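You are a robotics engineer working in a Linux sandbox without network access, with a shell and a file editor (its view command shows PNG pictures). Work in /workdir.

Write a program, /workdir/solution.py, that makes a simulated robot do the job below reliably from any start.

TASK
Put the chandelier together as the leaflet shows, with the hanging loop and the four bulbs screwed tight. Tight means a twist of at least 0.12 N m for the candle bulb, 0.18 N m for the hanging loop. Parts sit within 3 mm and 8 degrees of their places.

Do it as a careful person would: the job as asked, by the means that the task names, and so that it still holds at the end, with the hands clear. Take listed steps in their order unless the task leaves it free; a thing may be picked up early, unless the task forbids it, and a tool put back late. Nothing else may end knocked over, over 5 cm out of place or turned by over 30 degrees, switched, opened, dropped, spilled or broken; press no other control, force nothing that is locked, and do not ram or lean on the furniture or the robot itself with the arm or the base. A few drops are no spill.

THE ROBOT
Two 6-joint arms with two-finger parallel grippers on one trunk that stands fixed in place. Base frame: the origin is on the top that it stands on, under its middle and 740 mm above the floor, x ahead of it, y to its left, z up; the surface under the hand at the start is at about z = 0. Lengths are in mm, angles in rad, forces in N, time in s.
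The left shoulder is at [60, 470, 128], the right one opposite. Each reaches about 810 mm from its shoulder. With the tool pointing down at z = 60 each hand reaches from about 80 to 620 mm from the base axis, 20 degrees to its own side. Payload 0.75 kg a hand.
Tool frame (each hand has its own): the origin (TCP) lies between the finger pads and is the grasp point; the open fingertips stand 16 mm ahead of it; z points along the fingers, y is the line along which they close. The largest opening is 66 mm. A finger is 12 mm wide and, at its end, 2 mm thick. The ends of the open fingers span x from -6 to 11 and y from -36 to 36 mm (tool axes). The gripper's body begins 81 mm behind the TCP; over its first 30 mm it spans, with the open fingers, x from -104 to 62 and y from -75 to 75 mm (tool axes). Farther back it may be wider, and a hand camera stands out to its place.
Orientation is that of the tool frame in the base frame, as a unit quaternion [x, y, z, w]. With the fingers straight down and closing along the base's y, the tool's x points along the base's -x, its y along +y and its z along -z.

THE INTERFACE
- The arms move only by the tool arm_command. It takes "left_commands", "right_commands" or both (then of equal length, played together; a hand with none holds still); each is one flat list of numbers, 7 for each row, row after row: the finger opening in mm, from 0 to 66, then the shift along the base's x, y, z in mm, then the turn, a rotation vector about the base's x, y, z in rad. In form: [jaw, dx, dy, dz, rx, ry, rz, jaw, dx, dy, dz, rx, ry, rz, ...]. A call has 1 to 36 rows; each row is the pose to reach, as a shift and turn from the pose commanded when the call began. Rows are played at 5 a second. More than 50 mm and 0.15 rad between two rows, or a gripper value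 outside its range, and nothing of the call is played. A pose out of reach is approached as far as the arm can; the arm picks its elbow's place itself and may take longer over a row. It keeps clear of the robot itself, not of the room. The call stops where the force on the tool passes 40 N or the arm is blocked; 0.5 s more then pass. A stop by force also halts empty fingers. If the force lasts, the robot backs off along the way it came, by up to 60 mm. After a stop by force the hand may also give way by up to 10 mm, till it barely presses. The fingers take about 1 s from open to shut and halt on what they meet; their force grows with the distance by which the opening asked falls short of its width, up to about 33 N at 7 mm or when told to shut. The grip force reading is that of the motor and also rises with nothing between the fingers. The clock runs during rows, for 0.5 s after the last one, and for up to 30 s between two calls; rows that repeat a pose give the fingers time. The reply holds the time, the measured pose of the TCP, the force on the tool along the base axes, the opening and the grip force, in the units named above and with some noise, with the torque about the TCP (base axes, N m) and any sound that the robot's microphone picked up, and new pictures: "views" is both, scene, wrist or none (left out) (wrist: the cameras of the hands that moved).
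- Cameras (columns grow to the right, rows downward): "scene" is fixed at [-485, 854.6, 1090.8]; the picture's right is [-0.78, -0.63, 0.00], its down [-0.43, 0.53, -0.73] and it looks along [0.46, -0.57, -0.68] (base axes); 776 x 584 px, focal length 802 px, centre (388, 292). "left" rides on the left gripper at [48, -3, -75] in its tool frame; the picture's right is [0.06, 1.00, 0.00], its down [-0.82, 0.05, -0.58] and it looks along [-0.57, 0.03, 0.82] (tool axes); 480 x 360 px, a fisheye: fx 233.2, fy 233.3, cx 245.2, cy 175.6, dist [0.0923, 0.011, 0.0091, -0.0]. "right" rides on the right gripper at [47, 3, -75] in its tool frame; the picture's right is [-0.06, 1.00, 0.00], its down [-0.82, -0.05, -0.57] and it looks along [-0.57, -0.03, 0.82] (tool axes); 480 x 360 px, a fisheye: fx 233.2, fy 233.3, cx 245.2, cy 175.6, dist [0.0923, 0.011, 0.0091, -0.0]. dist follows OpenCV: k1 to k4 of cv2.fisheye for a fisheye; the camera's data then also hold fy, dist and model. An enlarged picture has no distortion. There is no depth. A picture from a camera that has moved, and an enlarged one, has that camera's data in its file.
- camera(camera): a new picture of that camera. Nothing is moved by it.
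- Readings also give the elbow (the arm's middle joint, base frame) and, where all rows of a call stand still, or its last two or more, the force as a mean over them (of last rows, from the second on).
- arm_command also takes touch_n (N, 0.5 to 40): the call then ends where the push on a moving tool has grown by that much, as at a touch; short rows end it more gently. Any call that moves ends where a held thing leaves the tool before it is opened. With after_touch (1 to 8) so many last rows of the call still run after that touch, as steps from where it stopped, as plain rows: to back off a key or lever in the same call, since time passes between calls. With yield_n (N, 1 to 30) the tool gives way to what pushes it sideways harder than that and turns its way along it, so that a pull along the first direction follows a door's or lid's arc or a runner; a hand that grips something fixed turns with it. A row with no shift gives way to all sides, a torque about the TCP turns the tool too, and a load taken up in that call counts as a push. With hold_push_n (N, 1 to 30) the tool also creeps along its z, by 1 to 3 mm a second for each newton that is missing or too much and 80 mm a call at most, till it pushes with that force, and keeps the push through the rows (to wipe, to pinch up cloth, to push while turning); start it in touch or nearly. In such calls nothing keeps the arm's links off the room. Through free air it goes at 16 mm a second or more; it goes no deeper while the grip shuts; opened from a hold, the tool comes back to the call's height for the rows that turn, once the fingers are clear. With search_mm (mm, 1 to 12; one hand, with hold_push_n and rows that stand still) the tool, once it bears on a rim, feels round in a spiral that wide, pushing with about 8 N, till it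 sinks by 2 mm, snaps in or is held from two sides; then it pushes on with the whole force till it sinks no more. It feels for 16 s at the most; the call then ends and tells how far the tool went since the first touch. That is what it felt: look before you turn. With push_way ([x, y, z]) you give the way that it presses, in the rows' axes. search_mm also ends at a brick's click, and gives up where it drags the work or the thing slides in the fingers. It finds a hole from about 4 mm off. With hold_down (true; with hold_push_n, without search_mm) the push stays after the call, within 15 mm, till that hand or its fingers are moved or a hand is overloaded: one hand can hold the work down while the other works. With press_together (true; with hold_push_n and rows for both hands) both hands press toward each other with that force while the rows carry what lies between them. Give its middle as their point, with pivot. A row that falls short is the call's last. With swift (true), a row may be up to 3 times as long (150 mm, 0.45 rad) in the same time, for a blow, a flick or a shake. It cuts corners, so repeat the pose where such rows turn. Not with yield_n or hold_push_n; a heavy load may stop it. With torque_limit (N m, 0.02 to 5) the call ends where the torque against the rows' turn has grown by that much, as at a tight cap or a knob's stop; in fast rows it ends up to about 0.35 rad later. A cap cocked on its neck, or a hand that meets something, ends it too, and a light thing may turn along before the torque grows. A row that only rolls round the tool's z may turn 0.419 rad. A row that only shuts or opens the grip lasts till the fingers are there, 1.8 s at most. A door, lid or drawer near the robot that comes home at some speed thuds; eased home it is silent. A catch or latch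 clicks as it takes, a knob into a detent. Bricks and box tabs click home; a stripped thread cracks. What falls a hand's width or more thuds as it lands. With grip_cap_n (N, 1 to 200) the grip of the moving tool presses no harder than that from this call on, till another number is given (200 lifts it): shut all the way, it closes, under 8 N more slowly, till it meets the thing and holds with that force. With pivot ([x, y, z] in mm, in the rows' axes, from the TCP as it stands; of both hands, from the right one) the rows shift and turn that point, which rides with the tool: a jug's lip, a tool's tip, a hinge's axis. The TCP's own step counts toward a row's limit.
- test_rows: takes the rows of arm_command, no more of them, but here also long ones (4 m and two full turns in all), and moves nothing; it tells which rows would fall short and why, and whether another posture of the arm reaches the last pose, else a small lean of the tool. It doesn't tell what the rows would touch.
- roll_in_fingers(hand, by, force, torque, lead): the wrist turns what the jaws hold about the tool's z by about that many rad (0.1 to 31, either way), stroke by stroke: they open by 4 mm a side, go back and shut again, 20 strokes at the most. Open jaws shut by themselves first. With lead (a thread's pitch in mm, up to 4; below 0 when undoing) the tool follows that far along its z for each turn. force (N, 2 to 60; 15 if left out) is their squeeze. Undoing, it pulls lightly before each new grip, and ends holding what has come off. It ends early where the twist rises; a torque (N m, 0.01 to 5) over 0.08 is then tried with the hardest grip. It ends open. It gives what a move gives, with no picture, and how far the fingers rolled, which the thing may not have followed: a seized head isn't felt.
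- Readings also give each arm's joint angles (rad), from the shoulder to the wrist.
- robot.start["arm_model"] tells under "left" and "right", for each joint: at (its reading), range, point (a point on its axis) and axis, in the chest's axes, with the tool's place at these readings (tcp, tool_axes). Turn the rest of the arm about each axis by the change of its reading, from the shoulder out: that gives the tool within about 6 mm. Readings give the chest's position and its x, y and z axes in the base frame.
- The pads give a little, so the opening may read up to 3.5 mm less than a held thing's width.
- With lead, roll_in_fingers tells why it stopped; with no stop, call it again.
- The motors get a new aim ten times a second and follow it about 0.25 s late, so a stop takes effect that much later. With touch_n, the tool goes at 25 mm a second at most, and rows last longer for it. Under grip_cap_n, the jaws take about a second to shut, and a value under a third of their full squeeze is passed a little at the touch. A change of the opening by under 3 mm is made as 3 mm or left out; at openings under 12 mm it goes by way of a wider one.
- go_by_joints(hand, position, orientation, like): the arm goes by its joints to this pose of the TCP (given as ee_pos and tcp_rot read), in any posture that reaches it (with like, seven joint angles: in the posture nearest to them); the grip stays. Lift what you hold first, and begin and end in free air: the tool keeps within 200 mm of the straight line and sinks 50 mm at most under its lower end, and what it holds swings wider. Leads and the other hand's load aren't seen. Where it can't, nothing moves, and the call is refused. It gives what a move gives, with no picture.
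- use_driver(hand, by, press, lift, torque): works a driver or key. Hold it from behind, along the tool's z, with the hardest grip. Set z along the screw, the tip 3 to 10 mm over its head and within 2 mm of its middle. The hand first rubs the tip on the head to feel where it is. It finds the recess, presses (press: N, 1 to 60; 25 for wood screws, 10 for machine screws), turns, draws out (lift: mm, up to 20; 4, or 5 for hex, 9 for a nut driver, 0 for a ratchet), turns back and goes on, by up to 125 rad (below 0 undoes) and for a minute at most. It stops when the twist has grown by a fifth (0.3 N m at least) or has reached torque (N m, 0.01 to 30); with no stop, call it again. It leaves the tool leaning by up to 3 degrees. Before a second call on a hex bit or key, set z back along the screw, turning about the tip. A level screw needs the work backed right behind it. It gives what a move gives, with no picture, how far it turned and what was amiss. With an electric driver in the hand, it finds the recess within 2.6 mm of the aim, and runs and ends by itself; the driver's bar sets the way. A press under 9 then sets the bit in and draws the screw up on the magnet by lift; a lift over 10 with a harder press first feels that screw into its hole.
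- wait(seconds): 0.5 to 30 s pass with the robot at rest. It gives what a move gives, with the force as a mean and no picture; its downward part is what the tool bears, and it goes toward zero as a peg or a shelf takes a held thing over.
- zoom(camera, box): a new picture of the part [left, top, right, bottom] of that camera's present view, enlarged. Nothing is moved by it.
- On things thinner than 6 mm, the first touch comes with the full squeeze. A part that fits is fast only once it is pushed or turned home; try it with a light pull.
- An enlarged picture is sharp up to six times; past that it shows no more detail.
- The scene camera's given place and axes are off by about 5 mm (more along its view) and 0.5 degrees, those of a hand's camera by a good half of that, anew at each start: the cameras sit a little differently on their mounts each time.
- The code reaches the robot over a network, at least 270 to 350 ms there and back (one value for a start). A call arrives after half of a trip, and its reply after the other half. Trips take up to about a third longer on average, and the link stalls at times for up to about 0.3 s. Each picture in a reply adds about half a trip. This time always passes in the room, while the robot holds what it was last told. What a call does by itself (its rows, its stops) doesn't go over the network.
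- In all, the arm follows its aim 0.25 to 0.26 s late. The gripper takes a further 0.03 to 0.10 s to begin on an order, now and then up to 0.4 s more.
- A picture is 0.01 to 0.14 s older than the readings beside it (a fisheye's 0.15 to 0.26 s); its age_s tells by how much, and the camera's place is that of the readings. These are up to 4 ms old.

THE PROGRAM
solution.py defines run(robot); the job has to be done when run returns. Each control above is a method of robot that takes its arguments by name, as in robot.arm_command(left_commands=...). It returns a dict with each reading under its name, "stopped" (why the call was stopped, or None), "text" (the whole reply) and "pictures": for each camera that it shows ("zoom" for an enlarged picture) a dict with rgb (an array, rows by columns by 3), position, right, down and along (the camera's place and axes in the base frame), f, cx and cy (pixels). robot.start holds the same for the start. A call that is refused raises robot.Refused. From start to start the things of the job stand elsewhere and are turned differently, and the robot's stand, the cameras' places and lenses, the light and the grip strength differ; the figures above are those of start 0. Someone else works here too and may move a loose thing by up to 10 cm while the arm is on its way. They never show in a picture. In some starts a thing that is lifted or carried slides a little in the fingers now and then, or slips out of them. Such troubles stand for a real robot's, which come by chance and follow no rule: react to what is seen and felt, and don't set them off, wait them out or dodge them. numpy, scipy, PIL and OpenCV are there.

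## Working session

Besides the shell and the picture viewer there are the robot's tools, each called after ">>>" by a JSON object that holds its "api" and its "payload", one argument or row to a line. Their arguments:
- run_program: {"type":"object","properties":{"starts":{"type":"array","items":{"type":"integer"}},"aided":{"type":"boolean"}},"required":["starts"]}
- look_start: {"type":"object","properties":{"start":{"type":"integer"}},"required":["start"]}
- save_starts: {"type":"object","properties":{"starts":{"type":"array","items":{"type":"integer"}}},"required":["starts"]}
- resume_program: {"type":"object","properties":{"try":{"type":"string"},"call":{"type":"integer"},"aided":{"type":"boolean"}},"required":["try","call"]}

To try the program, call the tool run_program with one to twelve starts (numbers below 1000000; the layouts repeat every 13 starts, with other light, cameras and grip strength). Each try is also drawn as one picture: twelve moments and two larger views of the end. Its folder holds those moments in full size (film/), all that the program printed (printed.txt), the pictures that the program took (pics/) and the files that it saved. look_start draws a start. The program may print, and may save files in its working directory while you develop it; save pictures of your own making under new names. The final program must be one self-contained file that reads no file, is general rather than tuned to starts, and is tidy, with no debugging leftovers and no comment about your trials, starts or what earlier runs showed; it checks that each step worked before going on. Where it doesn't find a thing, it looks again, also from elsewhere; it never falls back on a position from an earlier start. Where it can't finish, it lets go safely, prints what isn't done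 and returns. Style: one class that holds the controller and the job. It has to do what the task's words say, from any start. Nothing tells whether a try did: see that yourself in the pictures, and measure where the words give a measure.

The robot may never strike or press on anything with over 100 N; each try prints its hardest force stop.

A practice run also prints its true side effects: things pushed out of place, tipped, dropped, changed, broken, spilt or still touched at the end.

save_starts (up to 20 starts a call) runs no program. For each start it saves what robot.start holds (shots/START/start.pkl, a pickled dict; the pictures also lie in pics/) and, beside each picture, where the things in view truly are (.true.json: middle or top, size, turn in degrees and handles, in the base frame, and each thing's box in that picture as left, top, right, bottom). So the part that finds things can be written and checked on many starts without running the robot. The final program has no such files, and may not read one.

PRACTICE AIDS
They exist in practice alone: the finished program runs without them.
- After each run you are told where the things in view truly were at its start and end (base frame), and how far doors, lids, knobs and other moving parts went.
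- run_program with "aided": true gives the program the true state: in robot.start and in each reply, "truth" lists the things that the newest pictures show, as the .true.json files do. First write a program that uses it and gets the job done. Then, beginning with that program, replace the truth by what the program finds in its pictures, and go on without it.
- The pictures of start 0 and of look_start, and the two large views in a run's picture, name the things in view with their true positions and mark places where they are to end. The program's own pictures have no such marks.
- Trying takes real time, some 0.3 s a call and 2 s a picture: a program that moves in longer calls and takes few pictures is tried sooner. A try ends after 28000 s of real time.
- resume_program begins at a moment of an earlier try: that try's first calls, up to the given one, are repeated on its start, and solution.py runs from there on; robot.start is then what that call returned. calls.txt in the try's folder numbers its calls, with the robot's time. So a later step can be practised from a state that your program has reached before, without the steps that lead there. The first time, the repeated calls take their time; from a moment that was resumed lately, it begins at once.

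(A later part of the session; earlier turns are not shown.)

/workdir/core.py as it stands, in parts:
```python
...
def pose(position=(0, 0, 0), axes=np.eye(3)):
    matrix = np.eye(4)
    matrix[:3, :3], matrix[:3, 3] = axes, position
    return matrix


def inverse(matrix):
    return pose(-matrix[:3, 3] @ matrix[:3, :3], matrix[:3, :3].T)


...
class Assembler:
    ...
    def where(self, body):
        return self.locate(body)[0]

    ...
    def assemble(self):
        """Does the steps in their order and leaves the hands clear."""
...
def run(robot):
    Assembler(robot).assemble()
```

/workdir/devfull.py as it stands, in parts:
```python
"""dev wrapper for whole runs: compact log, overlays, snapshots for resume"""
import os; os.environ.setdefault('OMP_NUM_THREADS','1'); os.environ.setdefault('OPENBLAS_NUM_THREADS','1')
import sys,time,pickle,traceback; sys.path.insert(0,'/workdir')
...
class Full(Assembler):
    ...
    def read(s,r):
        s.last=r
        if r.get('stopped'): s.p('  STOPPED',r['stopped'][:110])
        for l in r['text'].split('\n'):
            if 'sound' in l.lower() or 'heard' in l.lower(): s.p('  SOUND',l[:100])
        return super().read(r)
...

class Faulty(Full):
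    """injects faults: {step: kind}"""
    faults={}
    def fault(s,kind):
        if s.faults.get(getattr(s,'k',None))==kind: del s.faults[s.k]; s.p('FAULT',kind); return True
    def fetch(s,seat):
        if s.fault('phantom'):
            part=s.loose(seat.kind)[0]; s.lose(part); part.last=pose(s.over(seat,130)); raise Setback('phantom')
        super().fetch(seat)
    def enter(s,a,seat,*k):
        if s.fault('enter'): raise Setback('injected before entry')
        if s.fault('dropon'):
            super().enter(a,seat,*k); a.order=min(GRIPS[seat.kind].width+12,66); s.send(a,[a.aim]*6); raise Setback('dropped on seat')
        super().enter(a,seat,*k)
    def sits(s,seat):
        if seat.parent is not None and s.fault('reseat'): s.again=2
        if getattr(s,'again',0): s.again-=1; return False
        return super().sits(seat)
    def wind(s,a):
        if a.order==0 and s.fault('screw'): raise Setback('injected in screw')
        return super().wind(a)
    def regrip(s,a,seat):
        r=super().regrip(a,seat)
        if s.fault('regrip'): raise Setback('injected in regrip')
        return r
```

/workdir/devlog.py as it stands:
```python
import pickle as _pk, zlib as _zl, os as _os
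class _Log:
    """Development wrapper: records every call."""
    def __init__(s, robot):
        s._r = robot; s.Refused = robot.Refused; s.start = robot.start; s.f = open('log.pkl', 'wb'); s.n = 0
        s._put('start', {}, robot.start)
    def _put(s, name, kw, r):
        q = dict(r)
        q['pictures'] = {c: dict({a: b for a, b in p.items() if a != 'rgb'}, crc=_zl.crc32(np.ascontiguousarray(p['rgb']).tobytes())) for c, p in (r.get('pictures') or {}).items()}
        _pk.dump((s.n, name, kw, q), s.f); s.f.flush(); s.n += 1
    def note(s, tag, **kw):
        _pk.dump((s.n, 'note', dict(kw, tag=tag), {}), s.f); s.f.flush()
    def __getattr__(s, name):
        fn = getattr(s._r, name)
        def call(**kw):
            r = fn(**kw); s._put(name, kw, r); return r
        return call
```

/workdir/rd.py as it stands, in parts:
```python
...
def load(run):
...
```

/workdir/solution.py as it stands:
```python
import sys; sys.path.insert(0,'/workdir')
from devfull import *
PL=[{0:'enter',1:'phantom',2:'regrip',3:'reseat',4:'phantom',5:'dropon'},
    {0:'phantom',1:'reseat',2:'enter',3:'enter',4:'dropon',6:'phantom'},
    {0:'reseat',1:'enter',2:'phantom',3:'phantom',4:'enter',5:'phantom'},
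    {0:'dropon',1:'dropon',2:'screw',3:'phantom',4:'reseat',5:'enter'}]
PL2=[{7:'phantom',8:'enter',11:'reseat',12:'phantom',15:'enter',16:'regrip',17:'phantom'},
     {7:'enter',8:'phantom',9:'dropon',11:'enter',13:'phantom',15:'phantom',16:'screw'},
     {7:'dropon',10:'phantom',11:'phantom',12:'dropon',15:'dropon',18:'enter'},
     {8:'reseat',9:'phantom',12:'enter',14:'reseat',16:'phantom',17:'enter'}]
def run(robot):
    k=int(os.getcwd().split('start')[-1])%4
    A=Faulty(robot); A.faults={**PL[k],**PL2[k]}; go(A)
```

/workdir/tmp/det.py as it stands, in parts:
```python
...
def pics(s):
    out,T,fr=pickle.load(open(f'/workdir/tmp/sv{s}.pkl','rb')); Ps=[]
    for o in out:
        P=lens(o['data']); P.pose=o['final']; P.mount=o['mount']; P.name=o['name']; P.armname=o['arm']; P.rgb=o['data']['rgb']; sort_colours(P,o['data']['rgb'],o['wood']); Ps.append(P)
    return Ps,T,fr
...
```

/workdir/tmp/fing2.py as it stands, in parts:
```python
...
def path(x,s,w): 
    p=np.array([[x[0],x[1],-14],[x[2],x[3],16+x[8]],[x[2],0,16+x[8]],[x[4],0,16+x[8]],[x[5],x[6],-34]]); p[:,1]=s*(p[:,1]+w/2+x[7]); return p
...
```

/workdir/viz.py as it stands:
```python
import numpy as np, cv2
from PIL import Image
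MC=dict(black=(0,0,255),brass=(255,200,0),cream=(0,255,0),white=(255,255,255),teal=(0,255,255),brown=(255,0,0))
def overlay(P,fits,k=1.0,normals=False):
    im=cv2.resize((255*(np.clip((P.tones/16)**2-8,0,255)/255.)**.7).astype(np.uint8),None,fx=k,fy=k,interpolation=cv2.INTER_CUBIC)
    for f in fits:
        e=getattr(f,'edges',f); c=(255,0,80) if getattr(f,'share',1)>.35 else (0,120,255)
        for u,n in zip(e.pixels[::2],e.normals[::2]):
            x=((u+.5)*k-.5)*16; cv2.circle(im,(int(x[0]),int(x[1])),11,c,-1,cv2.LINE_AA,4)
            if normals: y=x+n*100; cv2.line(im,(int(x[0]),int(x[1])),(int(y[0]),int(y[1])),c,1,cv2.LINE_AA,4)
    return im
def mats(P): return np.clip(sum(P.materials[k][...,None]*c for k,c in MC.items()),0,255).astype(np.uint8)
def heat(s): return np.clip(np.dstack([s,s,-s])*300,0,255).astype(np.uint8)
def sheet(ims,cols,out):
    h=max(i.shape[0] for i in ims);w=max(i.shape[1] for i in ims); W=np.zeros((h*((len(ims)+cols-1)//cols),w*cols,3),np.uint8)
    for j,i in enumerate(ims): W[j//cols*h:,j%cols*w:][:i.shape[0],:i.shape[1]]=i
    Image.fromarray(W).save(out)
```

```bash
cd /workdir && grep -v "settle\|    pic" runs/032_start123/dev.txt | cut -c1-200 | sed -n '1p;34,62p'; echo; echo ==== 127; grep -v "settle" runs/032_start127/dev.txt | cut -c1-200 | awk '/FAULT screw/{f=1} f' | head -60;  grep -v "settle\|   pic" runs/032_start127/dev.txt | grep -B22 "FAULT screw" | cut -c1-200
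```

```text
[0]   park left
[94] FAULT dropon
[96]    look True bead at [  0.4   2.  172.7] tilt [-0.1 -0.5] held [ 2.1 -0.1  6.8] lean -0.20 w 33.7 f 22.7 frame [186.9  30.1] -0.7 F [0.3, 2.4, -0.1]
[99]    look True bead at [  0.6  -0.  156.2] tilt [-0.2  0.2] held [ 2.1 -0.1  6.8] lean -0.20 w 33.7 f 21.8 frame [186.9  30.2] -0.7 F [0.0, 3.3, 1.3]
[102]    look True bead at [  0.1   0.4 144.6] tilt [0.7 1.5] held [ 1.8 -0.1  7.1] lean -0.19 w 33.3 f 22.9 frame [187.   30.4] -0.7 F [3.2, 6.9, 3.4]
[102]   entered
[103] SETBACK in complete : dropped on seat
[103]  recover
[105]   let go at [ 0.1  1.2 34.1] 
[105]  inspect
[107]   park right
[116]   park left
[119]  INSPECTED 6 frame:1.65 vase:1.50 bead:1.72 todo 18
[119]    places vase[-0.5  0.5 41.7] bead[  0.4   0.  109.8]
[119] STEP 1 bead t 349.0 cpu 27
[119] STEP 2 loop t 349.0 cpu 27
[161] SETBACK in complete : no loop can be taken to its seat
[161]  recover
[162]  inspect
[166]   park right
[173]   park left
[176]  INSPECTED 6 frame:1.64 vase:1.56 bead:1.72 todo 17
[176]    places vase[-0.5  0.4 41.7] bead[  0.4   0.1 109.8]
[176] STEP 2 loop t 419.8 cpu 31
[218] SETBACK in complete : no loop can be taken to its seat
[218]  recover
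[219]  inspect
[223]   park right
[230]   park left
[233]  INSPECTED 6 frame:1.65 vase:1.54 bead:1.71 todo 17

==== 127
[239] FAULT screw
[239] SETBACK in complete : injected in screw
[239]  recover
[244]  inspect
[244]   park right
[247]     pic 74 l frame:0.89 bulb:1.00 bulb:0.83 bulb:0.64 bulb:0.66 vase:0.96 dish:0.65 loop:0.34 bead:0.76 collar:0.85 sleeve:0.84 sleeve:0.78 sleeve:0.77 sleeve:0.86
[249]     pic 75 l frame:0.91 bulb:0.93 vase:0.86 dish:0.88 loop:0.46 bead:0.98 collar:0.86 sleeve:0.78
[251]     pic 76 l frame:0.89 bulb:0.87 bulb:0.71 bulb:0.59 bulb:0.50 vase:0.69 dish:0.59 dish:0.68 loop:0.34 bead:1.00 sleeve:0.87 sleeve:0.88 sleeve:0.77 sleeve:0.73
[253]     pic 77 r frame:0.84 bulb:1.00 vase:0.76 dish:0.92 dish:0.81 dish:0.98 loop:0.34 bead:0.96 collar:0.84 collar:0.92 collar:0.86 collar:0.92 sleeve:0.96 sleeve:0.89
[255]     pic 78 r frame:0.87 bulb:1.00 vase:0.87 dish:0.88 loop:0.34 bead:0.87 collar:0.87 collar:0.84 sleeve:0.91 sleeve:0.96
[255]   park left
[258]     pic 79 r frame:0.87 vase:0.65 dish:0.81 dish:0.89 dish:0.76 dish:0.92 loop:0.28 bead:0.96 collar:0.85 collar:0.94 sleeve:0.91
[258]  INSPECTED 6 frame:1.79 vase:1.76 bead:1.92 loop:0.81 todo 17
[258]    places vase[ 0.4 -0.  41.9] bead[  0.3   0.6 109.9] loop[  0.1   0.  137.8]
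[258] STEP 2 loop t 749.0 cpu 35
[258]  SCREW
[261]     pic 80 r frame:0.94 sleeve:1.00
[261]    look True  frame [183.7  28.5] 0.9 F [-1.9, -2.6, -2.4]
[268]     pic 81 l frame:0.76 vase:0.33 loop:0.29 bead:0.94 collar:0.58
[268]    look False loop at [  0.1   0.  137.8] tilt [-0.2  0.1]  frame [183.7  28.5] 0.9 F [0.9, -7.4, 2.3]
[268] SETBACK in complete : the loop is no longer on its seat
[268]  recover
[271]  inspect
[271]   park right
[274]     pic 82 l frame:0.90 bulb:1.00 bulb:0.83 bulb:0.66 bulb:0.68 vase:0.92 dish:0.72 loop:0.37 bead:0.85 collar:0.81 sleeve:0.81 sleeve:0.85 sleeve:0.83 sleeve:0.76
[276]     pic 83 l frame:0.91 bulb:0.93 vase:0.89 dish:0.86 loop:0.43 bead:0.89 collar:0.84 sleeve:0.79
[278]     pic 84 l frame:0.90 bulb:0.83 bulb:0.72 bulb:0.56 bulb:0.53 vase:0.68 dish:0.58 dish:0.67 loop:0.33 bead:0.96 collar:1.00 sleeve:0.86 sleeve:0.90 sleeve:0.77 sleeve:0.78
[280]     pic 85 r frame:0.83 bulb:1.00 vase:0.78 dish:0.92 dish:0.86 dish:0.95 loop:0.28 bead:0.96 collar:0.85 collar:0.90 collar:0.87 collar:0.88 sleeve:0.90 sleeve:0.91
[282]     pic 86 r frame:0.89 bulb:1.00 vase:0.88 dish:0.90 loop:0.32 bead:0.93 collar:0.88 collar:0.81 sleeve:0.88 sleeve:0.96
[282]   park left
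[285]     pic 87 r frame:0.86 vase:0.68 dish:0.82 dish:0.91 dish:0.76 dish:0.93 loop:0.29 bead:0.98 collar:0.83 collar:0.95 sleeve:0.93 sleeve:0.98
[285]  INSPECTED 6 frame:1.79 vase:1.72 bead:1.91 loop:0.76 todo 17
[285]    places vase[ 0.4 -0.  41.9] bead[  0.3   0.6 110. ] loop[  0.2  -0.  137.9]
[285] STEP 2 loop t 836.4 cpu 37
[285]  SCREW
[288]     pic 88 r frame:0.88 sleeve:1.00
[288]    look True  frame [183.7  28.5] 1.1 F [1.2, 3.5, 0.3]
[293]     pic 89 l frame:0.77 vase:0.33 loop:0.29 bead:0.93 collar:0.62
[293]    look False loop at [  0.2  -0.  137.9] tilt [-0.4  0.1]  frame [183.7  28.5] 1.1 F [1.8, -10.7, 3.9]
[293] SETBACK in complete : the loop is no longer on its seat
[293]  recover
[296]  inspect
[296]   park right
[299]     pic 90 l frame:0.89 bulb:1.00 bulb:0.83 bulb:0.64 bulb:0.72 vase:0.93 dish:0.74 loop:0.34 bead:0.74 collar:0.83 sleeve:0.78 sleeve:0.81 sleeve:0.78 sleeve:0.60
[301]     pic 91 l frame:0.91 bulb:0.92 vase:0.88 dish:0.85 loop:0.44 bead:0.96 collar:0.88 sleeve:1.00
[303]     pic 92 l frame:0.90 bulb:0.92 bulb:0.69 bulb:0.57 bulb:0.53 vase:0.71 dish:0.58 dish:0.69 loop:0.35 bead:0.98 sleeve:0.82 sleeve:0.86 sleeve:0.76 sleeve:0.77
[305]     pic 93 r frame:0.84 bulb:1.00 vase:0.77 dish:0.89 dish:0.84 dish:0.96 loop:0.36 bead:0.92 collar:0.87 collar:0.89 collar:0.87 collar:0.90 sleeve:0.94 sleeve:0.89
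[307]     pic 94 r frame:0.88 bulb:1.00 vase:0.87 dish:0.88 loop:0.30 bead:0.85 collar:0.88 collar:0.84 sleeve:0.88 sleeve:0.94
[307]   park left
[310]     pic 95 r frame:0.87 vase:0.65 dish:0.82 dish:0.91 dish:0.67 dish:0.93 loop:0.28 bead:0.96 collar:0.87 collar:0.94 sleeve:0.91 sleeve:0.96
[310]  INSPECTED 6 frame:1.79 vase:1.73 bead:1.88 loop:0.78 todo 17
[310]    places vase[ 0.5 -0.  41.9] bead[  0.3   0.6 110. ] loop[  0.2  -0.  138. ]
[310] STEP 2 loop t 920.1 cpu 39
[310]  SCREW
[313]     pic 96 r frame:0.94 sleeve:1.00
[313]    look True  frame [183.9  28.5] 1.4 F [0.7, 0.8, -0.8]
[318]     pic 97 l frame:0.79 vase:0.26 loop:0.30 bead:0.94 collar:0.61
[318]    look False loop at [  0.2  -0.  138. ] tilt [-0.4  0.1]  frame [183.8  28.5] 1.4 F [3.3, -8.4, 2.7]
[318] SETBACK in complete : the loop is no longer on its seat
[318]  recover
[178]   stroke left q6 -1.92 M [0.21, 0.17, -0.02] F [0.7, -3.3, 1.7] w 24.9
[181]    look True loop at [ -0.1   0.1 144.4] tilt [-0.   0.1]  frame [183.7  28.6] 0.5 F [0.7, 2.0, -1.0]
[184]   stroke left q6 -1.92 M [-0.38, 0.06, 0.05] F [-3.7, 7.1, 0.9] w 25.1
[187]    look True loop at [ -0.1   0.1 143.8] tilt [-0. -0.]  frame [183.8  28.5] 0.5 F [-1.5, 3.1, -1.8]
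[191]   stroke left q6 -1.93 M [0.2, -0.1, 0.04] F [-0.3, 0.6, 0.5] w 24.9
[194]    look True loop at [ -0.1   0.1 143. ] tilt [ 0. -0.]  frame [183.7  28.4] 0.6 F [-0.3, 2.2, -1.5]
[197]   stroke left q6 -1.93 M [0.24, -0.02, 0.05] F [-1.6, 0.9, -0.1] w 24.9
[200]    look True loop at [ -0.1   0.1 142.3] tilt [ 0. -0.]  frame [183.7  28.3] 0.6 F [-1.7, 5.5, -2.9]
[202]   stroke left q6 -1.92 M [0.01, 0.0, -0.03] F [-1.7, 4.8, 0.4] w 24.9
[205]    look True loop at [ -0.    0.2 141.4] tilt [ 0.1 -0. ]  frame [183.6  28.4] 0.7 F [-0.9, 4.0, -2.5]
[207]   stroke left q6 -1.93 M [0.21, 0.12, 0.02] F [-0.8, 1.4, -0.2] w 25.1
[210]    look True loop at [ -0.    0.2 140.7] tilt [ 0. -0.]  frame [183.7  28.2] 0.7 F [-1.3, 3.1, -3.8]
[212]   stroke left q6 -1.92 M [-0.09, 0.02, 0.04] F [-2.4, 6.8, -0.8] w 24.9
[215]    look True loop at [  0.    0.2 139.8] tilt [ 0.2 -0.1]  frame [183.7  28.3] 0.7 F [0.1, -3.6, 0.8]
[218]   stroke left q6 -1.92 M [-0.14, 0.01, 0.15] F [-1.7, 3.0, -0.8] w 24.9
[221]    look True loop at [ -0.1   0.2 139.2] tilt [-0.1 -0. ]  frame [183.7  28.2] 0.7 F [-1.3, 1.6, -0.8]
[226]   stroke left q6 -1.93 M [0.14, 0.02, 0.05] F [-1.2, 0.6, 0.0] w 24.9
[229]    look True loop at [ -0.1   0.2 138.4] tilt [-0.1 -0.1]  frame [183.7  28.2] 0.8 F [-1.6, 6.0, -3.0]
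[233]   stroke left q6 -1.93 M [-0.16, -0.05, 0.0] F [-1.3, 2.7, -0.3] w 24.9
[236]    look True loop at [ -0.    0.2 137.4] tilt [ 0.1 -0. ]  frame [183.8  28.1] 0.7 F [0.7, -1.5, -1.2]
[239]   STOPPED stopped in row 12 (left hand): the torque grew by the amount asked; the commanded pose is now the measured one
[239]   stroke left q6 -0.03 M [-0.17, -0.08, -0.34] F [-1.8, 5.4, -0.3] w 25.1
[239] FAULT screw
```

```bash
cd /workdir && grep -v "settle\|    pic" runs/032_start125/dev.txt | cut -c1-200 | awk '/STEP 2 loop/{f=1} f' | head -64
```

```text
[170] STEP 2 loop t 447.4 cpu 32
[171]  pick loop right [  37.2 -232.9] lean 0.3 hd 240 cost 0.46
[175]    look True loop at [ -65.4 -174.9   -0.1] tilt [-0.   0.1]  frame [188.4  31.5] 0.6 F [0.5, 4.5, -0.4]
[179]    look True loop at [ -65.  -175.2   -0.1] tilt [-0.1  0.1]  frame [188.4  31.5] 0.6 F [-0.3, 1.4, -0.1]
[182]  picked held [ 1.1 -0.  11.2] lean 0.30 w 25.8 f 27.8
[182]   park left
[187]   watch True left [ 71.7 208.9 111.3]
[187] FAULT enter
[187] SETBACK in complete : injected before entry
[187]  recover
[188]  set down loop
[192]   let go at [0.7 0.7 1.2] table
[194]    look True loop at [ 42.3 -81.6  -0. ] tilt [-0.2 -0. ]  frame [188.8  31.5] 0.7 F [2.1, 3.7, -1.2]
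[194]  inspect
[198]   park right
[205]   park left
[208]  INSPECTED 6 frame:1.73 vase:1.61 bead:1.78 todo 17
[208]    places vase[ 0.2  0.6 41.7] bead[  0.   -0.5 109.8]
[208] STEP 2 loop t 567.6 cpu 34
[209]  pick loop left [319.4  40.2] lean 0.0 hd -69 cost 0.23
[209]   park right
[213]    look True loop at [ 42.4 -81.4  -0.5] tilt [-0.3  0.4]  frame [188.8  31.2] 0.7 F [3.7, -7.2, 0.5]
[217]    look True loop at [ 42.3 -81.4  -0.5] tilt [-0.3  0.5]  frame [188.8  31.2] 0.7 F [0.9, -3.2, -0.1]
[221]   STOPPED stopped in row 6 (left hand): the held thing left the tool; the commanded pose is now the measured one
[221] SETBACK in complete : the loop has slipped out of the fingers
[221]  recover
[224]  inspect
[234]   park left
[237]  INSPECTED 6 frame:1.72 vase:1.60 bead:1.80 todo 17
[237]    places vase[ 0.3  0.7 41.7] bead[  0.   -0.5 109.8]
[237]  search ['loop']
[237]   park right
[240]  searched, missing []
[240] STEP 2 loop t 663.1 cpu 36
[241]  pick loop left [320.  38.] lean 0.0 hd 290 cost 0.22
[244]    look True loop at [ 43.9 -80.3  -0.1] tilt [-0.   0.1]  frame [188.7  31.2] 0.7 F [2.3, -4.9, 1.5]
[248]    look True loop at [ 43.5 -80.7  -0.2] tilt [-0.   0.2]  frame [188.7  31.2] 0.7 F [0.9, -1.8, -0.4]
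[254]  picked held [ 2.   0.  10.2] lean -0.02 w 25.2 f 27.8
[257]   watch True right [  41.5 -288.2  146.6]
[259]    look True loop at [ -0.4   0.8 170. ] tilt [0.3 0.1] held [2.4 0.  9.7] lean -0.02 w 25.2 f 28.0 frame [188.7  31. ] 0.6 F [-0.1, -0.3, -1.0]
[262]    look True loop at [  1.9  -1.1 155.8] tilt [-0.2 -0.3] held [2.4 0.1 9.8] lean -0.01 w 25.2 f 27.9 frame [188.7  31. ] 0.6 F [0.3, -0.5, -2.4]
[267]    look True loop at [  0.3  -0.6 145.9] tilt [ 0.5 -1.9] held [2.3 0.1 9.9] lean -0.02 w 25.2 f 28.3 frame [189.1  30.8] 0.7 F [-2.4, 6.3, -3.0]
[267]   entered
[269]   let go at [-0.9 -0.7 -0.6] 
[272]    look True loop at [ -0.    0.  145.1] tilt [-0.4  0.1]  frame [189.   30.8] 0.7 F [-1.5, 8.5, -4.7]
[272]  SCREW
[272]   park left
[276]    look True  frame [189.   30.8] 0.6 F [-1.6, -1.6, -1.6]
[283]    look True loop at [ -0.   -0.  145.1] tilt [-0.4  0.2]  frame [189.   30.8] 0.6 F [-1.9, 5.0, -4.1]
[284]    wind 0.09
[285]    wind 0.08
[286]    wind 0.06
[287]    wind 0.05
[290]    look True loop at [ -0.  -0. 145.] tilt [-0.3  0.3]  frame [189.1  30.7] 0.6 F [-2.3, 7.5, -4.0]
[292]   stroke left q6 -2.08 M [-0.12, 0.09, 0.1] F [-3.7, 9.2, -0.2] w 25.0
[295]    look True loop at [ -0.1   0.  144.5] tilt [-0.7  0.3]  frame [189.2  30.8] 0.4 F [0.9, -1.9, -1.7]
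[299]   stroke left q6 -2.09 M [0.05, 0.02, 0.05] F [-0.1, -0.3, 0.6] w 25.2
[302]    look True loop at [ -0.   -0.  143.6] tilt [-1.3  0.2]  frame [189.3  30.9] 0.3 F [1.7, -4.6, -1.9]
[308]   stroke left q6 -2.09 M [-0.38, 0.02, 0.06] F [-3.7, 10.6, 0.2] w 25.0
[311]    look True loop at [ -0.   -0.  142.9] tilt [-2.1  0.3]  frame [189.3  30.8] 0.3 F [-0.8, 3.7, -2.9]
[315]   stroke left q6 -2.08 M [0.01, 0.16, 0.12] F [0.1, -1.7, 0.5] w 25.2
[318]    look True loop at [ -0.1   0.  142.5] tilt [-2.   0.3]  frame [189.3  30.7] 0.2 F [1.6, -1.9, -0.6]
[324]   stroke left q6 -2.09 M [-0.11, -0.12, -0.03] F [-3.8, 10.0, 0.3] w 25.2
[327]    look True loop at [ -0.2   0.  141.8] tilt [-2.4  0.4]  frame [189.2  30.9] 0.2 F [-0.8, 1.4, -2.8]
```

```bash
cd /workdir && grep -v "settle" runs/032_start121/dev.txt | cut -c1-200 | awk '/STEP 17 bulb/{f=1} f' | head -58; grep -c . runs/032_start123/dev.txt; grep SURVEY runs/032_start123/dev.txt; grep -n "left the tool\|SOUND" runs/032*/dev.txt | cut -c1-170
```

```text
[1299] STEP 17 bulb t 3294.1 cpu 117
[1300]  pick bulb right [ 270.1 -235.6] lean 0.0 hd 80 cost 0.41
[1302]     pic 416 r frame:0.62 bulb:0.90 bulb:1.00 vase:0.96 dish:0.75 dish:0.66 loop:1.00 bead:0.85 collar:0.71 collar:0.65 sleeve:0.78 sleeve:0.68
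[1303]     pic 417 r bulb:0.83 bulb:1.00
[1303]    look True bulb at [   1.9 -173.9    6.4] tilt [-0.   0.2]  frame [184.6  28. ] -0.9 F [0.8, 1.3, 0.4]
[1307]     pic 418 r frame:0.47 bulb:0.92 bulb:0.89 vase:1.00 dish:0.52 dish:0.53 collar:0.39 sleeve:0.71
[1307]    look True bulb at [   2.4 -173.5    6.4] tilt [-0.   0.2]  frame [184.4  27.9] -1.0 F [-2.0, -2.5, -3.0]
[1311]     pic 419 r frame:0.84 bulb:0.91 bulb:0.57 dish:0.42 dish:0.75 collar:0.67 sleeve:0.83
[1311]  picked held [ 0.9 -0.   4.7] lean 0.02 w 32.9 f 19.9
[1311]   park left
[1315]   watch True left [ 94.1 275.8 146.2]
[1316]     pic 420 r frame:0.54 bulb:0.35 dish:0.82 collar:0.89 sleeve:0.94
[1317]     pic 421 l frame:0.75 bulb:0.00 dish:0.74 collar:0.77 sleeve:0.93
[1317]    look False bulb at [ -1.3  -1.1 126.8] tilt [-1.   0.6] held [-0.7  0.8  9.2] lean 0.02 w 32.9 f 19.8 frame [185.8  28.7] -1.8 F [-1.1, -0.5, -0.6]
[1317] SETBACK in complete : the bulb or its seat is not where it was expected
[1317]  recover
[1318]  set down bulb
[1319]     pic 422 r frame:0.56 bulb:0.32 dish:0.72 dish:0.05 collar:0.89 sleeve:0.96 sleeve:0.41
[1325]   let go at [5.8 6.3 2.6] table
[1327]     pic 423 r bulb:0.75 bulb:0.00
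[1327]    look False bulb at [   5.  -172.6    6.5] tilt [-0.1  0.1]  frame [186.2  28.5] -2.0 F [0.4, 0.0, -0.9]
[1327] SETBACK in recover : the bulb does not sit as it should
[1327]  recover
[1329]  inspect
[1331]     pic 424 l frame:0.62 bulb:0.50 bulb:0.92 bulb:0.91 bulb:0.00 vase:0.73 dish:0.70 dish:0.51 dish:0.58 dish:0.75 loop:0.70 bead:0.75 collar:0.65 collar:0.62 collar:0.54 collar:0.48 sleeve:0.8
[1333]     pic 425 l frame:0.73 bulb:0.05 bulb:0.90 bulb:0.91 vase:0.73 dish:0.52 dish:0.74 dish:0.42 dish:0.71 loop:0.87 bead:0.96 collar:0.54 collar:0.79 collar:0.40 collar:0.78 sleeve:0.77 sleeve:0
[1335]     pic 426 l frame:0.65 bulb:0.98 bulb:0.62 bulb:1.00 bulb:0.32 vase:0.60 dish:0.62 dish:0.33 dish:0.56 dish:0.54 loop:0.69 bead:0.88 collar:0.72 collar:0.69 collar:0.58 collar:0.86 sleeve:0.9
[1337]     pic 427 r frame:0.73 bulb:0.37 bulb:0.98 bulb:1.00 vase:0.93 dish:0.60 dish:0.79 dish:0.75 dish:0.54 loop:0.86 bead:0.91 collar:0.62 collar:0.57 collar:0.78 collar:0.71 sleeve:0.95 sleeve:0
[1339]     pic 428 r frame:0.68 bulb:0.06 bulb:0.80 bulb:1.00 vase:0.83 dish:0.51 dish:0.75 dish:0.75 dish:0.76 loop:0.90 bead:1.00 collar:0.72 collar:0.82 collar:0.50 collar:0.69 sleeve:0.83 sleeve:0
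[1339]   park left
[1342]     pic 429 r frame:0.68 bulb:0.94 bulb:0.57 vase:0.63 dish:0.74 dish:0.64 dish:0.53 dish:0.60 loop:0.80 bead:0.90 collar:0.73 collar:0.67 collar:0.70 collar:0.49 sleeve:0.97 sleeve:0.99 sleeve
[1342]  INSPECTED 6 frame:1.41 vase:1.68 bead:1.90 loop:1.70 dish:1.41 dish:1.35 dish:1.36 dish:1.41 collar:1.53 collar:1.52 collar:1.39 collar:1.36 sleeve:1.60 sleeve:1.80 sleeve:1.91 sleeve:1.85 bul
[1342]    places vase[ 0.9  0.3 42.1] bead[ -0.8  -0.1 110.4] loop[  0.2  -0.1 138.3] dish[ 0.  -0.7 42.7] dish[-0.4  0.5 42.9] dish[-0.8  0.3 42.8] dish[-0.2  0.6 42.7] collar[-0.1 -0.5 45.7] collar[
[1342] STEP 17 bulb t 3410.7 cpu 121
[1343]  pick bulb right [ 268.3 -235.5] lean 0.0 hd 80 cost 0.43
[1345]     pic 430 r frame:0.69 bulb:0.92 bulb:0.00 vase:0.86 dish:0.76 dish:0.72 loop:1.00 bead:0.77 collar:0.76 collar:0.68 sleeve:0.86 sleeve:0.62
[1346]     pic 431 r bulb:0.89 bulb:0.00
[1346]    look False bulb at [   1.4 -172.6    6.1] tilt [-2.9  0.1]  frame [187.2  28.3] -1.9 F [-0.9, -1.0, -1.6]
[1346] SETBACK in complete : the bulb is not where it was expected
[1346]  recover
[1348]  inspect
[1350]     pic 432 l frame:0.60 bulb:0.53 bulb:0.91 bulb:0.90 vase:0.76 dish:0.76 dish:0.51 dish:0.57 dish:0.76 loop:0.69 bead:0.78 collar:0.74 collar:0.00 collar:0.53 collar:0.58 sleeve:0.82 sleeve:0
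[1352]     pic 433 l frame:0.71 bulb:0.07 bulb:0.90 bulb:0.92 vase:0.74 dish:0.53 dish:0.73 dish:0.41 dish:0.74 loop:0.87 bead:0.96 collar:0.44 collar:0.74 collar:0.50 collar:0.76 sleeve:0.78 sleeve:0
[1354]     pic 434 l frame:0.64 bulb:0.95 bulb:0.54 bulb:0.97 vase:0.61 dish:0.62 dish:0.35 dish:0.59 dish:0.53 loop:0.68 bead:0.88 collar:0.65 collar:0.69 collar:0.56 collar:0.87 sleeve:0.89 sleeve:0
[1356]     pic 435 r frame:0.73 bulb:0.00 bulb:0.95 bulb:1.00 vase:0.94 dish:0.57 dish:0.77 dish:0.75 dish:0.57 loop:0.85 bead:0.92 collar:0.62 collar:0.71 collar:0.79 collar:0.75 sleeve:0.95 sleeve:0
[1358]     pic 436 r frame:0.69 bulb:0.09 bulb:0.83 bulb:1.00 vase:0.83 dish:0.51 dish:0.74 dish:0.75 dish:0.77 loop:0.89 bead:1.00 collar:0.77 collar:0.84 collar:0.55 collar:0.69 sleeve:0.90 sleeve:0
[1358]   park left
[1361]     pic 437 r frame:0.66 bulb:1.00 bulb:0.59 vase:0.63 dish:0.67 dish:0.61 dish:0.55 dish:0.56 loop:0.81 bead:0.90 collar:0.67 collar:0.68 collar:0.70 collar:0.54 sleeve:0.97 sleeve:0.98 sleeve
[1361]  INSPECTED 6 frame:1.40 vase:1.70 bead:1.91 loop:1.69 dish:1.39 dish:1.35 dish:1.37 dish:1.42 collar:1.56 collar:1.45 collar:1.42 collar:1.39 sleeve:1.61 sleeve:1.77 sleeve:1.91 sleeve:1.86 bul
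[1361]    places vase[ 0.9  0.3 42. ] bead[ -0.8  -0.1 110.4] loop[  0.2  -0.1 138.3] dish[ 0.  -0.7 42.7] dish[-0.4  0.5 42.9] dish[-0.8  0.3 42.8] dish[-0.2  0.6 42.7] collar[-0.1 -0.5 45.7] collar[
[1361]  search ['bulb']
[1363]     pic 438 r frame:0.79 bulb:0.96 vase:0.85 dish:0.80 dish:0.81 dish:0.75 dish:0.76 loop:0.95 bead:0.93 collar:0.69 collar:0.73 collar:0.78 collar:0.58 sleeve:0.95 sleeve:0.65 sleeve:0.73 slee
[1365]     pic 439 r bulb:1.00 dish:0.75 dish:0.82 collar:0.76 collar:0.88 sleeve:0.85 sleeve:0.89
[1367]     pic 440 r frame:0.82 bulb:1.00 vase:0.74 dish:0.63 collar:0.73 sleeve:0.97
[1369]     pic 441 r frame:0.77 bulb:0.90 bulb:1.00 vase:0.85 dish:0.61 dish:0.75 loop:0.94 bead:0.91 collar:0.67 collar:0.65 sleeve:0.72 sleeve:0.83
[1371]     pic 442 r frame:0.76 vase:0.88 dish:0.55 dish:0.81 dish:0.78 dish:0.80 bead:0.88 collar:0.58 collar:0.58 collar:0.50 collar:0.68 sleeve:1.00 sleeve:0.75 sleeve:0.85 sleeve:1.00
[1373]     pic 443 r bulb:0.80
[1375]     pic 444 r frame:0.79 bulb:1.00 vase:0.82 dish:0.83 dish:0.72 collar:0.75 collar:0.71 sleeve:1.00
220
[36] SURVEY frame [187.5  30.4] -0.7 leaflet [344. 156.] [('bulb', [266.0, -366.0]), ('bulb', [268.0, -296.0]), ('bulb', [268.0, -232.0]), ('bulb', [270.0, -168.0]), ('vase', [82.0, -158.0]), ('dish', [2.0, 154.0]), ('dish', [196.0, 372.0]), ('dish', [158.0, 182.0]), ('dish', [48.0, 314.0]), ('loop', [128.0, -352.0]), ('bead', [70.0, -288.0]), ('collar', [292.0, 204.0]), ('collar', [276.0, 328.0]), ('collar', [208.0, 298.0]), ('collar', [224.0, 188.0]), ('sleeve', [180.0, -302.0]), ('sleeve', [228.0, -110.0]), ('sleeve', [92.0, -328.0]), ('sleeve', [108.0, -236.0])] t 112.8
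runs/032_start124/dev.txt:329:[405]   STOPPED stopped in row 9 (right hand): the held thing left the tool; the commanded pose is now the measured one
runs/032_start125/dev.txt:192:[221]   STOPPED stopped in row 6 (left hand): the held thing left the tool; the commanded pose is now the measured one
```

```bash
cd /workdir && python3 stats.py 032 | cut -c1-220
```

```text
   slide? start120 2 loop (array([ 0. ,  0. , 10.9]), -0.35, 25.9) (array([-0. ,  0.1, 10.7]), -0.35, 25.2)
   slide? start120 9 collar (array([1.2, 0.1, 7.9]), 0.31, 31.1) (array([ 2.4,  0.1, 11.2]), 0.34, 30.7)
   slide? start120 12 sleeve (array([ 1.5, -0.1,  4.9]), 0.52, 24.4) (array([2.3, 0. , 3.4]), 0.5, 24.4)
   slide? start120 16 bulb (array([ 5.6, -0.7,  8.7]), 0.5, 32.9) (array([6.1, 0. , 6.9]), 0.55, 32.9)
   poor grip start120 16 bulb (array([ 5.6, -0.7,  8.7]), 0.5, 32.9)
start120 0 1 0 1 1 0 1 0 0 0 1 1 0 1 0 0 1 0 1 1 1 1 0 0 0 1 1 1 0 1 2 0 0 1 1 | setbacks 14 thuds 0 ['3650.0']
   slide? start121 16 bulb (array([ 0.2, -0.1,  3.6]), 0.51, 32.9) (array([0.6, 0. , 0.8]), 0.52, 32.9)
   slide? start121 17 bulb (array([ 0.9, -0. ,  4.7]), 0.02, 32.9) (array([-0.7,  0.8,  9.2]), 0.02, 32.9)
start121 0 1 1 1 0 1 0 1 1 0 1 0 1 0 1 0 1 3 0 0 1 0 1 1 0 1 1 0 1 1 0 1 0 1 0 0 0 0 0 0 0 0 | setbacks 25 thuds 0 ['6310.6']
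   poor grip start122 6 dish (array([-0.9,  0.2,  6.7]), 0.29, 55.2)
   slide? start122 15 bulb (array([-0.1, -0.1,  4.4]), 0.62, 33.1) (array([ 1.1, -0.7,  2.1]), 0.59, 33.1)
   slide? start122 16 bulb (array([ 0.3, -0.2,  5.5]), 0.53, 33.1) (array([ 0.9, -0. ,  2.5]), 0.53, 33.1)
start122 1 1 0 1 0 1 0 1 0 1 0 1 1 1 0 1 1 0 0 0 1 0 1 1 0 1 1 1 0 1 2 0 1 | setbacks 14 thuds 0 ['3784.2']
start123 1 0 1 0 0 0 0 0 0 0 0 0 | setbacks 10 thuds 0 ['936.9']
start124 0 1 0 1 1 0 0 1 | setbacks 12 thuds 0 ['1102.5']
   poor grip start125 10 collar (array([ 5.2,  0.1, 10. ]), 0.32, 30.6)
   slide? start125 17 bulb (array([0. , 0.3, 3.9]), -0.0, 32.4) (array([ 0.9, -0. ,  2.2]), -0.01, 32.4)
start125 0 1 1 1 0 0 1 0 1 1 0 1 0 1 0 1 0 0 0 1 1 0 2 0 1 1 0 1 1 0 1 1 0 1 2 | setbacks 16 thuds 0 ['3835.0']
   slide? start126 16 bulb (array([-0.1,  0. ,  3.9]), 0.52, 32.9) (array([0.4, 0.3, 0.2]), 0.52, 32.9)
   slide? start126 17 bulb (array([0.8, 0. , 4.6]), 0.03, 32.6) (array([ 1.6, -0.1,  2.5]), 0.01, 32.6)
start126 1 1 0 1 0 1 0 1 0 1 0 1 1 1 0 1 1 0 0 0 1 0 1 1 0 1 1 1 0 2 2 0 1 | setbacks 14 thuds 0 ['3719.3']
start127 1 0 1 0 1 0 0 0 0 0 0 0 | setbacks 10 thuds 0 ['1353.4']
vase [ 6 10]
bead [ 6 10]
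loop [24  8]
dish [16 20]
collar [20 18  1  1]
sleeve [10 20]
bulb [20 15  5]
```

```bash
cd /workdir && cat ov.py; python3 ov.py 032_start121 3 1.0 419 420 421 422 423 431
```

```text
import sys,glob; sys.path.insert(0,'/workdir')
import viz,numpy as np,cv2
from PIL import Image
r=sys.argv[1]; d=sorted(glob.glob(f'/workdir/runs/{r}*'),key=len)[0] if r!='last' else sorted(glob.glob('/workdir/runs/*'))[-1]
cols=int(sys.argv[2]); k=float(sys.argv[3]); ims=[]
for n in sys.argv[4:]:
    f=glob.glob(f'{d}/ov/{int(n):03d}.*g')[0] if n.isdigit() else glob.glob(f'{d}/{n}*')[0]
    im=cv2.resize(np.array(Image.open(f).convert('RGB')),None,fx=k,fy=k,interpolation=cv2.INTER_AREA if k<1 else cv2.INTER_CUBIC); cv2.putText(im,n[-14:],(3,14),0,.5,(255,255,0),1,cv2.LINE_AA); ims.append(im)
viz.sheet(ims,cols,'/workdir/tmp/a.png')
```

View /workdir/tmp/a.png

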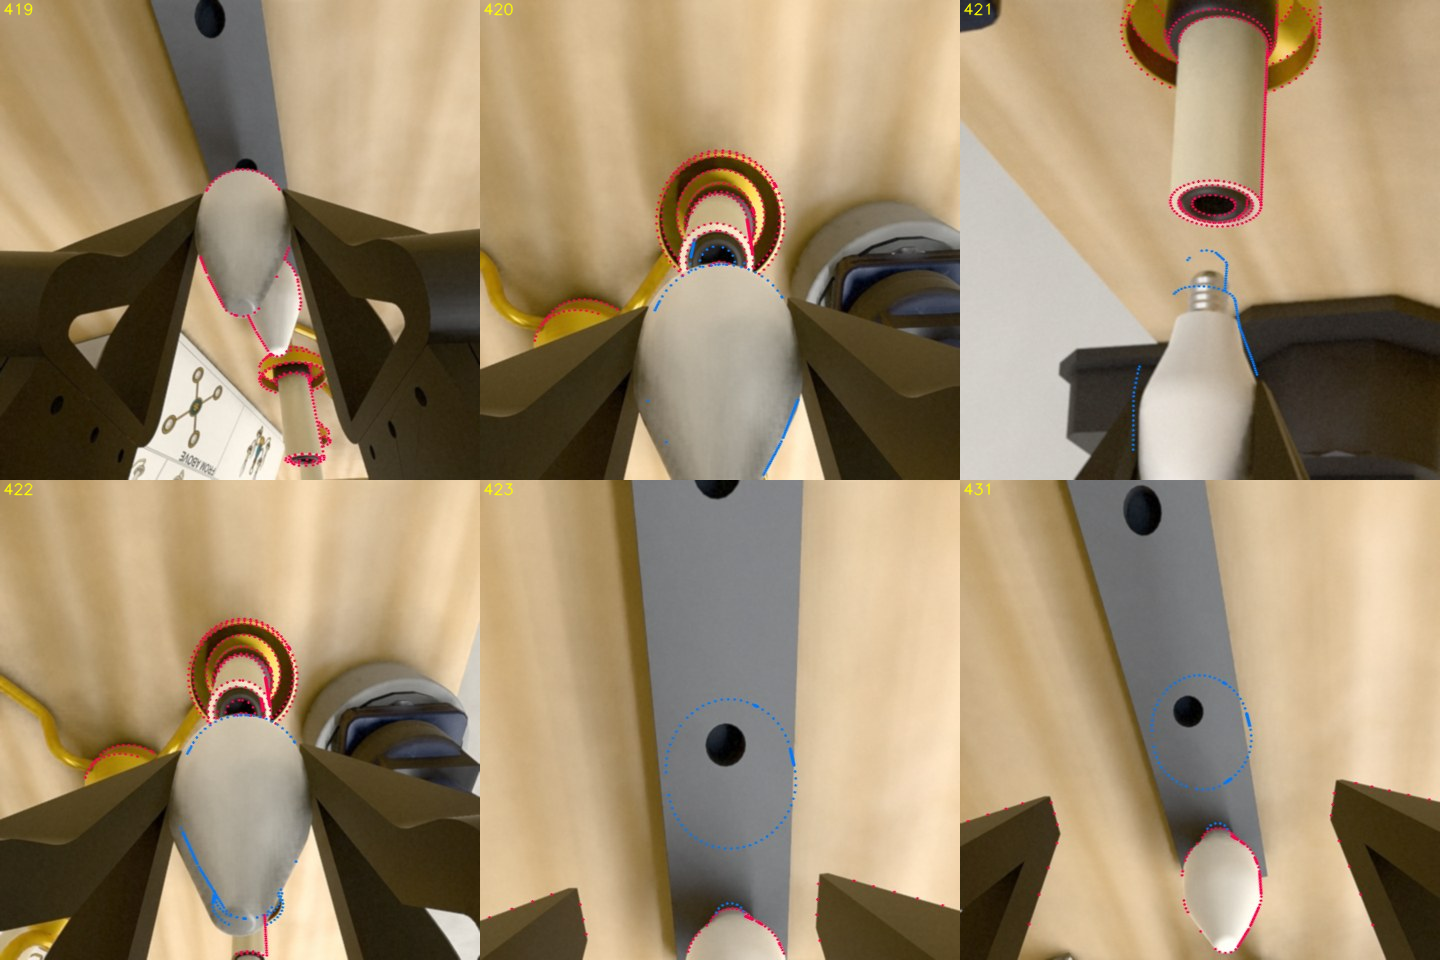

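```bash
cd /workdir && cat replay.py rd.py; ls runs/032_start121 runs/032_start121/pics | head -20; ls runs/032_start121/pics | wc -l; du -sh runs; df -h /workdir | tail -1
```

```text
"""offline replay of logged calls"""
import sys,pickle,time,os; sys.path.insert(0,'/workdir')
from core import *
import rd,viz
np.set_printoptions(suppress=True,linewidth=170,precision=2)
NM={'drip dish':'dish','candle collar':'collar','candle sleeve':'sleeve','center vase':'vase','neck bead':'bead','candle bulb':'bulb'}
class Fake:
    def __init__(s,L):
        s.start=L[0][3]
        for p in s.start['pictures'].values(): p['rgb']=np.zeros((360,480,3),np.uint8)
    def camera(s,**k): return s.r
    zoom=camera
def truth(L):
    out={('bulb',270.,-166.-66*k) for k in range(4)}
    for n,name,kw,r in L:
        for t in r.get('truth') or []: out.add((NM[t['name']],*t['centre'][:2]))
    return sorted(out)
def replay(d,cls=Assembler):
    L=rd.load(d); F=Fake(L); A=cls(F); A.T=truth(L)
    def gen():
        for n,name,kw,r in L[1:]:
            if name in('camera','zoom'):
                for p in r['pictures'].values(): rd.rgb(p)
                F.r=r; yield n,name,[a for a in A.arms if a.name==kw['camera']][0],r
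            elif 'left_ee_pos' in r: A.read(r)
    return A,gen()
import pickle, glob, zlib, os, json, numpy as np
from PIL import Image
def load(run):
    if not os.path.isdir(run): run=sorted(glob.glob(f'/workdir/runs/{int(run):03d}_*'))[0]
    fn=glob.glob(run+'/**/log.pkl',recursive=True)[0]
    L=[]
    with open(fn,'rb') as f:
        while True:
            try: L.append(pickle.load(f))
            except (EOFError,pickle.UnpicklingError): break
    ix=run+'/crc.json'
    if os.path.exists(ix): M={int(k):v for k,v in json.load(open(ix)).items()}
    else:
        M={zlib.crc32(np.asarray(Image.open(p).convert('RGB')).tobytes()):p for p in glob.glob(run+'/pics/*.png')}
        json.dump(M,open(ix,'w'))
    for n,name,kw,r in L:
        for c,p in r.get('pictures',{}).items(): p['file']=M.get(p['crc'])
    return L
def rgb(p):
    if 'rgb' not in p: p['rgb']=np.asarray(Image.open(p['file']).convert('RGB'))
    return p['rgb']
runs/032_start121:
calls.txt
dev.txt
film
film.png
log.pkl
ov
pics
printed.txt
solution.py
st

runs/032_start121/pics:
000_left.json
000_left.png
000_right.json
000_right.png
000_scene.json
000_scene.png
007_left.json
1746
3.3G	runs
/dev/vda        252G  6.2G   75G   8% /
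```

```bash
cd /workdir && cp core.py tmp/core032.py && cat tmp/src_bak3/p[0-9]_*.py > tmp/core030.py && cp solution.py tmp/sol032.py && cp devfull.py tmp/devfull032.py && grep -n "def look\|def enter\|def put\|def pick\|def let_go" tmp/core030.py && cat runs/030_start100/solution.py && cat > tmp/capture.py <<'E'
"""full replay of a logged run with the code it ran; dumps the state before each look_closely"""
import os; os.environ['OMP_NUM_THREADS']='1'; os.environ['OPENBLAS_NUM_THREADS']='1'
import sys,pickle,importlib.util,copy,numpy as np,cv2; sys.path.insert(0,'/workdir'); import rd
cv2.setNumThreads(1)
d=sys.argv[1].rstrip('/'); run=os.path.basename(d); nr=run[:3]; st=int(run.split('start')[1])
spec=importlib.util.spec_from_file_location('c',f'/workdir/tmp/core{nr}.py'); C=importlib.util.module_from_spec(spec); spec.loader.exec_module(C)
L=rd.load(d)
class Done(BaseException): pass
class Fake:
    class Refused(Exception): pass
    def __init__(s):
        s.start=L[0][3]; s.i=0; s.pics=[]
        for p in s.start['pictures'].values(): p['rgb']=np.zeros((360,480,3),np.uint8)
    def __getattr__(s,name):
        def call(**k):
            s.i+=1
            if s.i>=len(L) or L[s.i][1]!=name: print(run,'end/diverged at',s.i,len(L)); raise Done
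            r=copy.deepcopy(L[s.i][3])
            if name in('camera','zoom'):
                s.pics.append((name,k['camera'],copy.deepcopy(r)))
                for p in r['pictures'].values(): rd.rgb(p)
            return r
        return call
cases=[]
class Cap(C.Assembler):
    k=None; inside=None
    def complete(s,seat):
        s.k=[i for i,x in enumerate(s.seats) if x is seat][0]; super().complete(seat)
    def enter(s,a,seat,*k):
        s.inside=0
        try: super().enter(a,seat,*k)
        finally: s.inside=None
    def look_closely(s,arms,t,bodies,*k):
        if s.inside is None: return super().look_closely(arms,t,bodies,*k)
        state=pickle.dumps({k:v for k,v in s.__dict__.items() if k!='robot'}) if s.inside<6 else None; n=len(s.robot.pics)
        r=super().look_closely(arms,t,bodies,*k)
        cases.append(dict(run=run,step=s.k,nth=s.inside,call=s.robot.i,state=state,pics=s.robot.pics[n:],arms=[a.name for a in arms],target=t,ok=bool(r),kind=bodies[0].kind,
             held=bodies[0].pose.copy(),rel=C.inverse(s.frame.pose@s.seats[s.k].place)@s.where(bodies[0]))); s.inside+=1
        return r
cls=Cap; faults={}
if nr=='032':
    src=open('/workdir/tmp/devfull032.py').read(); src=src[src.index('class Faulty'):].replace('(Full)','(Cap)'); g=dict(vars(C),Cap=Cap); exec(src,g); cls=g['Faulty']; cls.p=lambda *a:None
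    src=open('/workdir/tmp/sol032.py').read(); exec(src[src.index('PL='):src.index('def run')],g); faults={**g['PL'][st%4],**g['PL2'][st%4]}
A=cls(Fake()); A.faults=faults
try: A.assemble()
except Done: pass
os.makedirs('/workdir/tmp/cases',exist_ok=True); pickle.dump(cases,open(f'/workdir/tmp/cases/{run}.pkl','wb')); print(run,len(cases),'cases; calls',A.robot.i,len(L))
E
(ls -d runs/032_start12{1,0,2,5,6} runs/030_start* | xargs -P2 -I{} sh -c 'python3 tmp/capture.py /workdir/{} 2>&1 | grep -v Setback' > tmp/capture.log 2>&1 &) ; sleep 5; echo started
```

```text
762:    def look(self, arm, target=None, radius=None):
1211:    def pick(self, plan):
1233:    def look_at(self, part, arm):
1264:    def look_closely(self, arms, target, bodies):
1272:    def enter(self, arm, seat, goal, eyes):
1294:    def put(self, arm, seat):
1319:    def let_go(self, arm, seat):
import sys; sys.path.insert(0,'/workdir')
from devfull import *
def run(robot): go(Full(robot))
started
```

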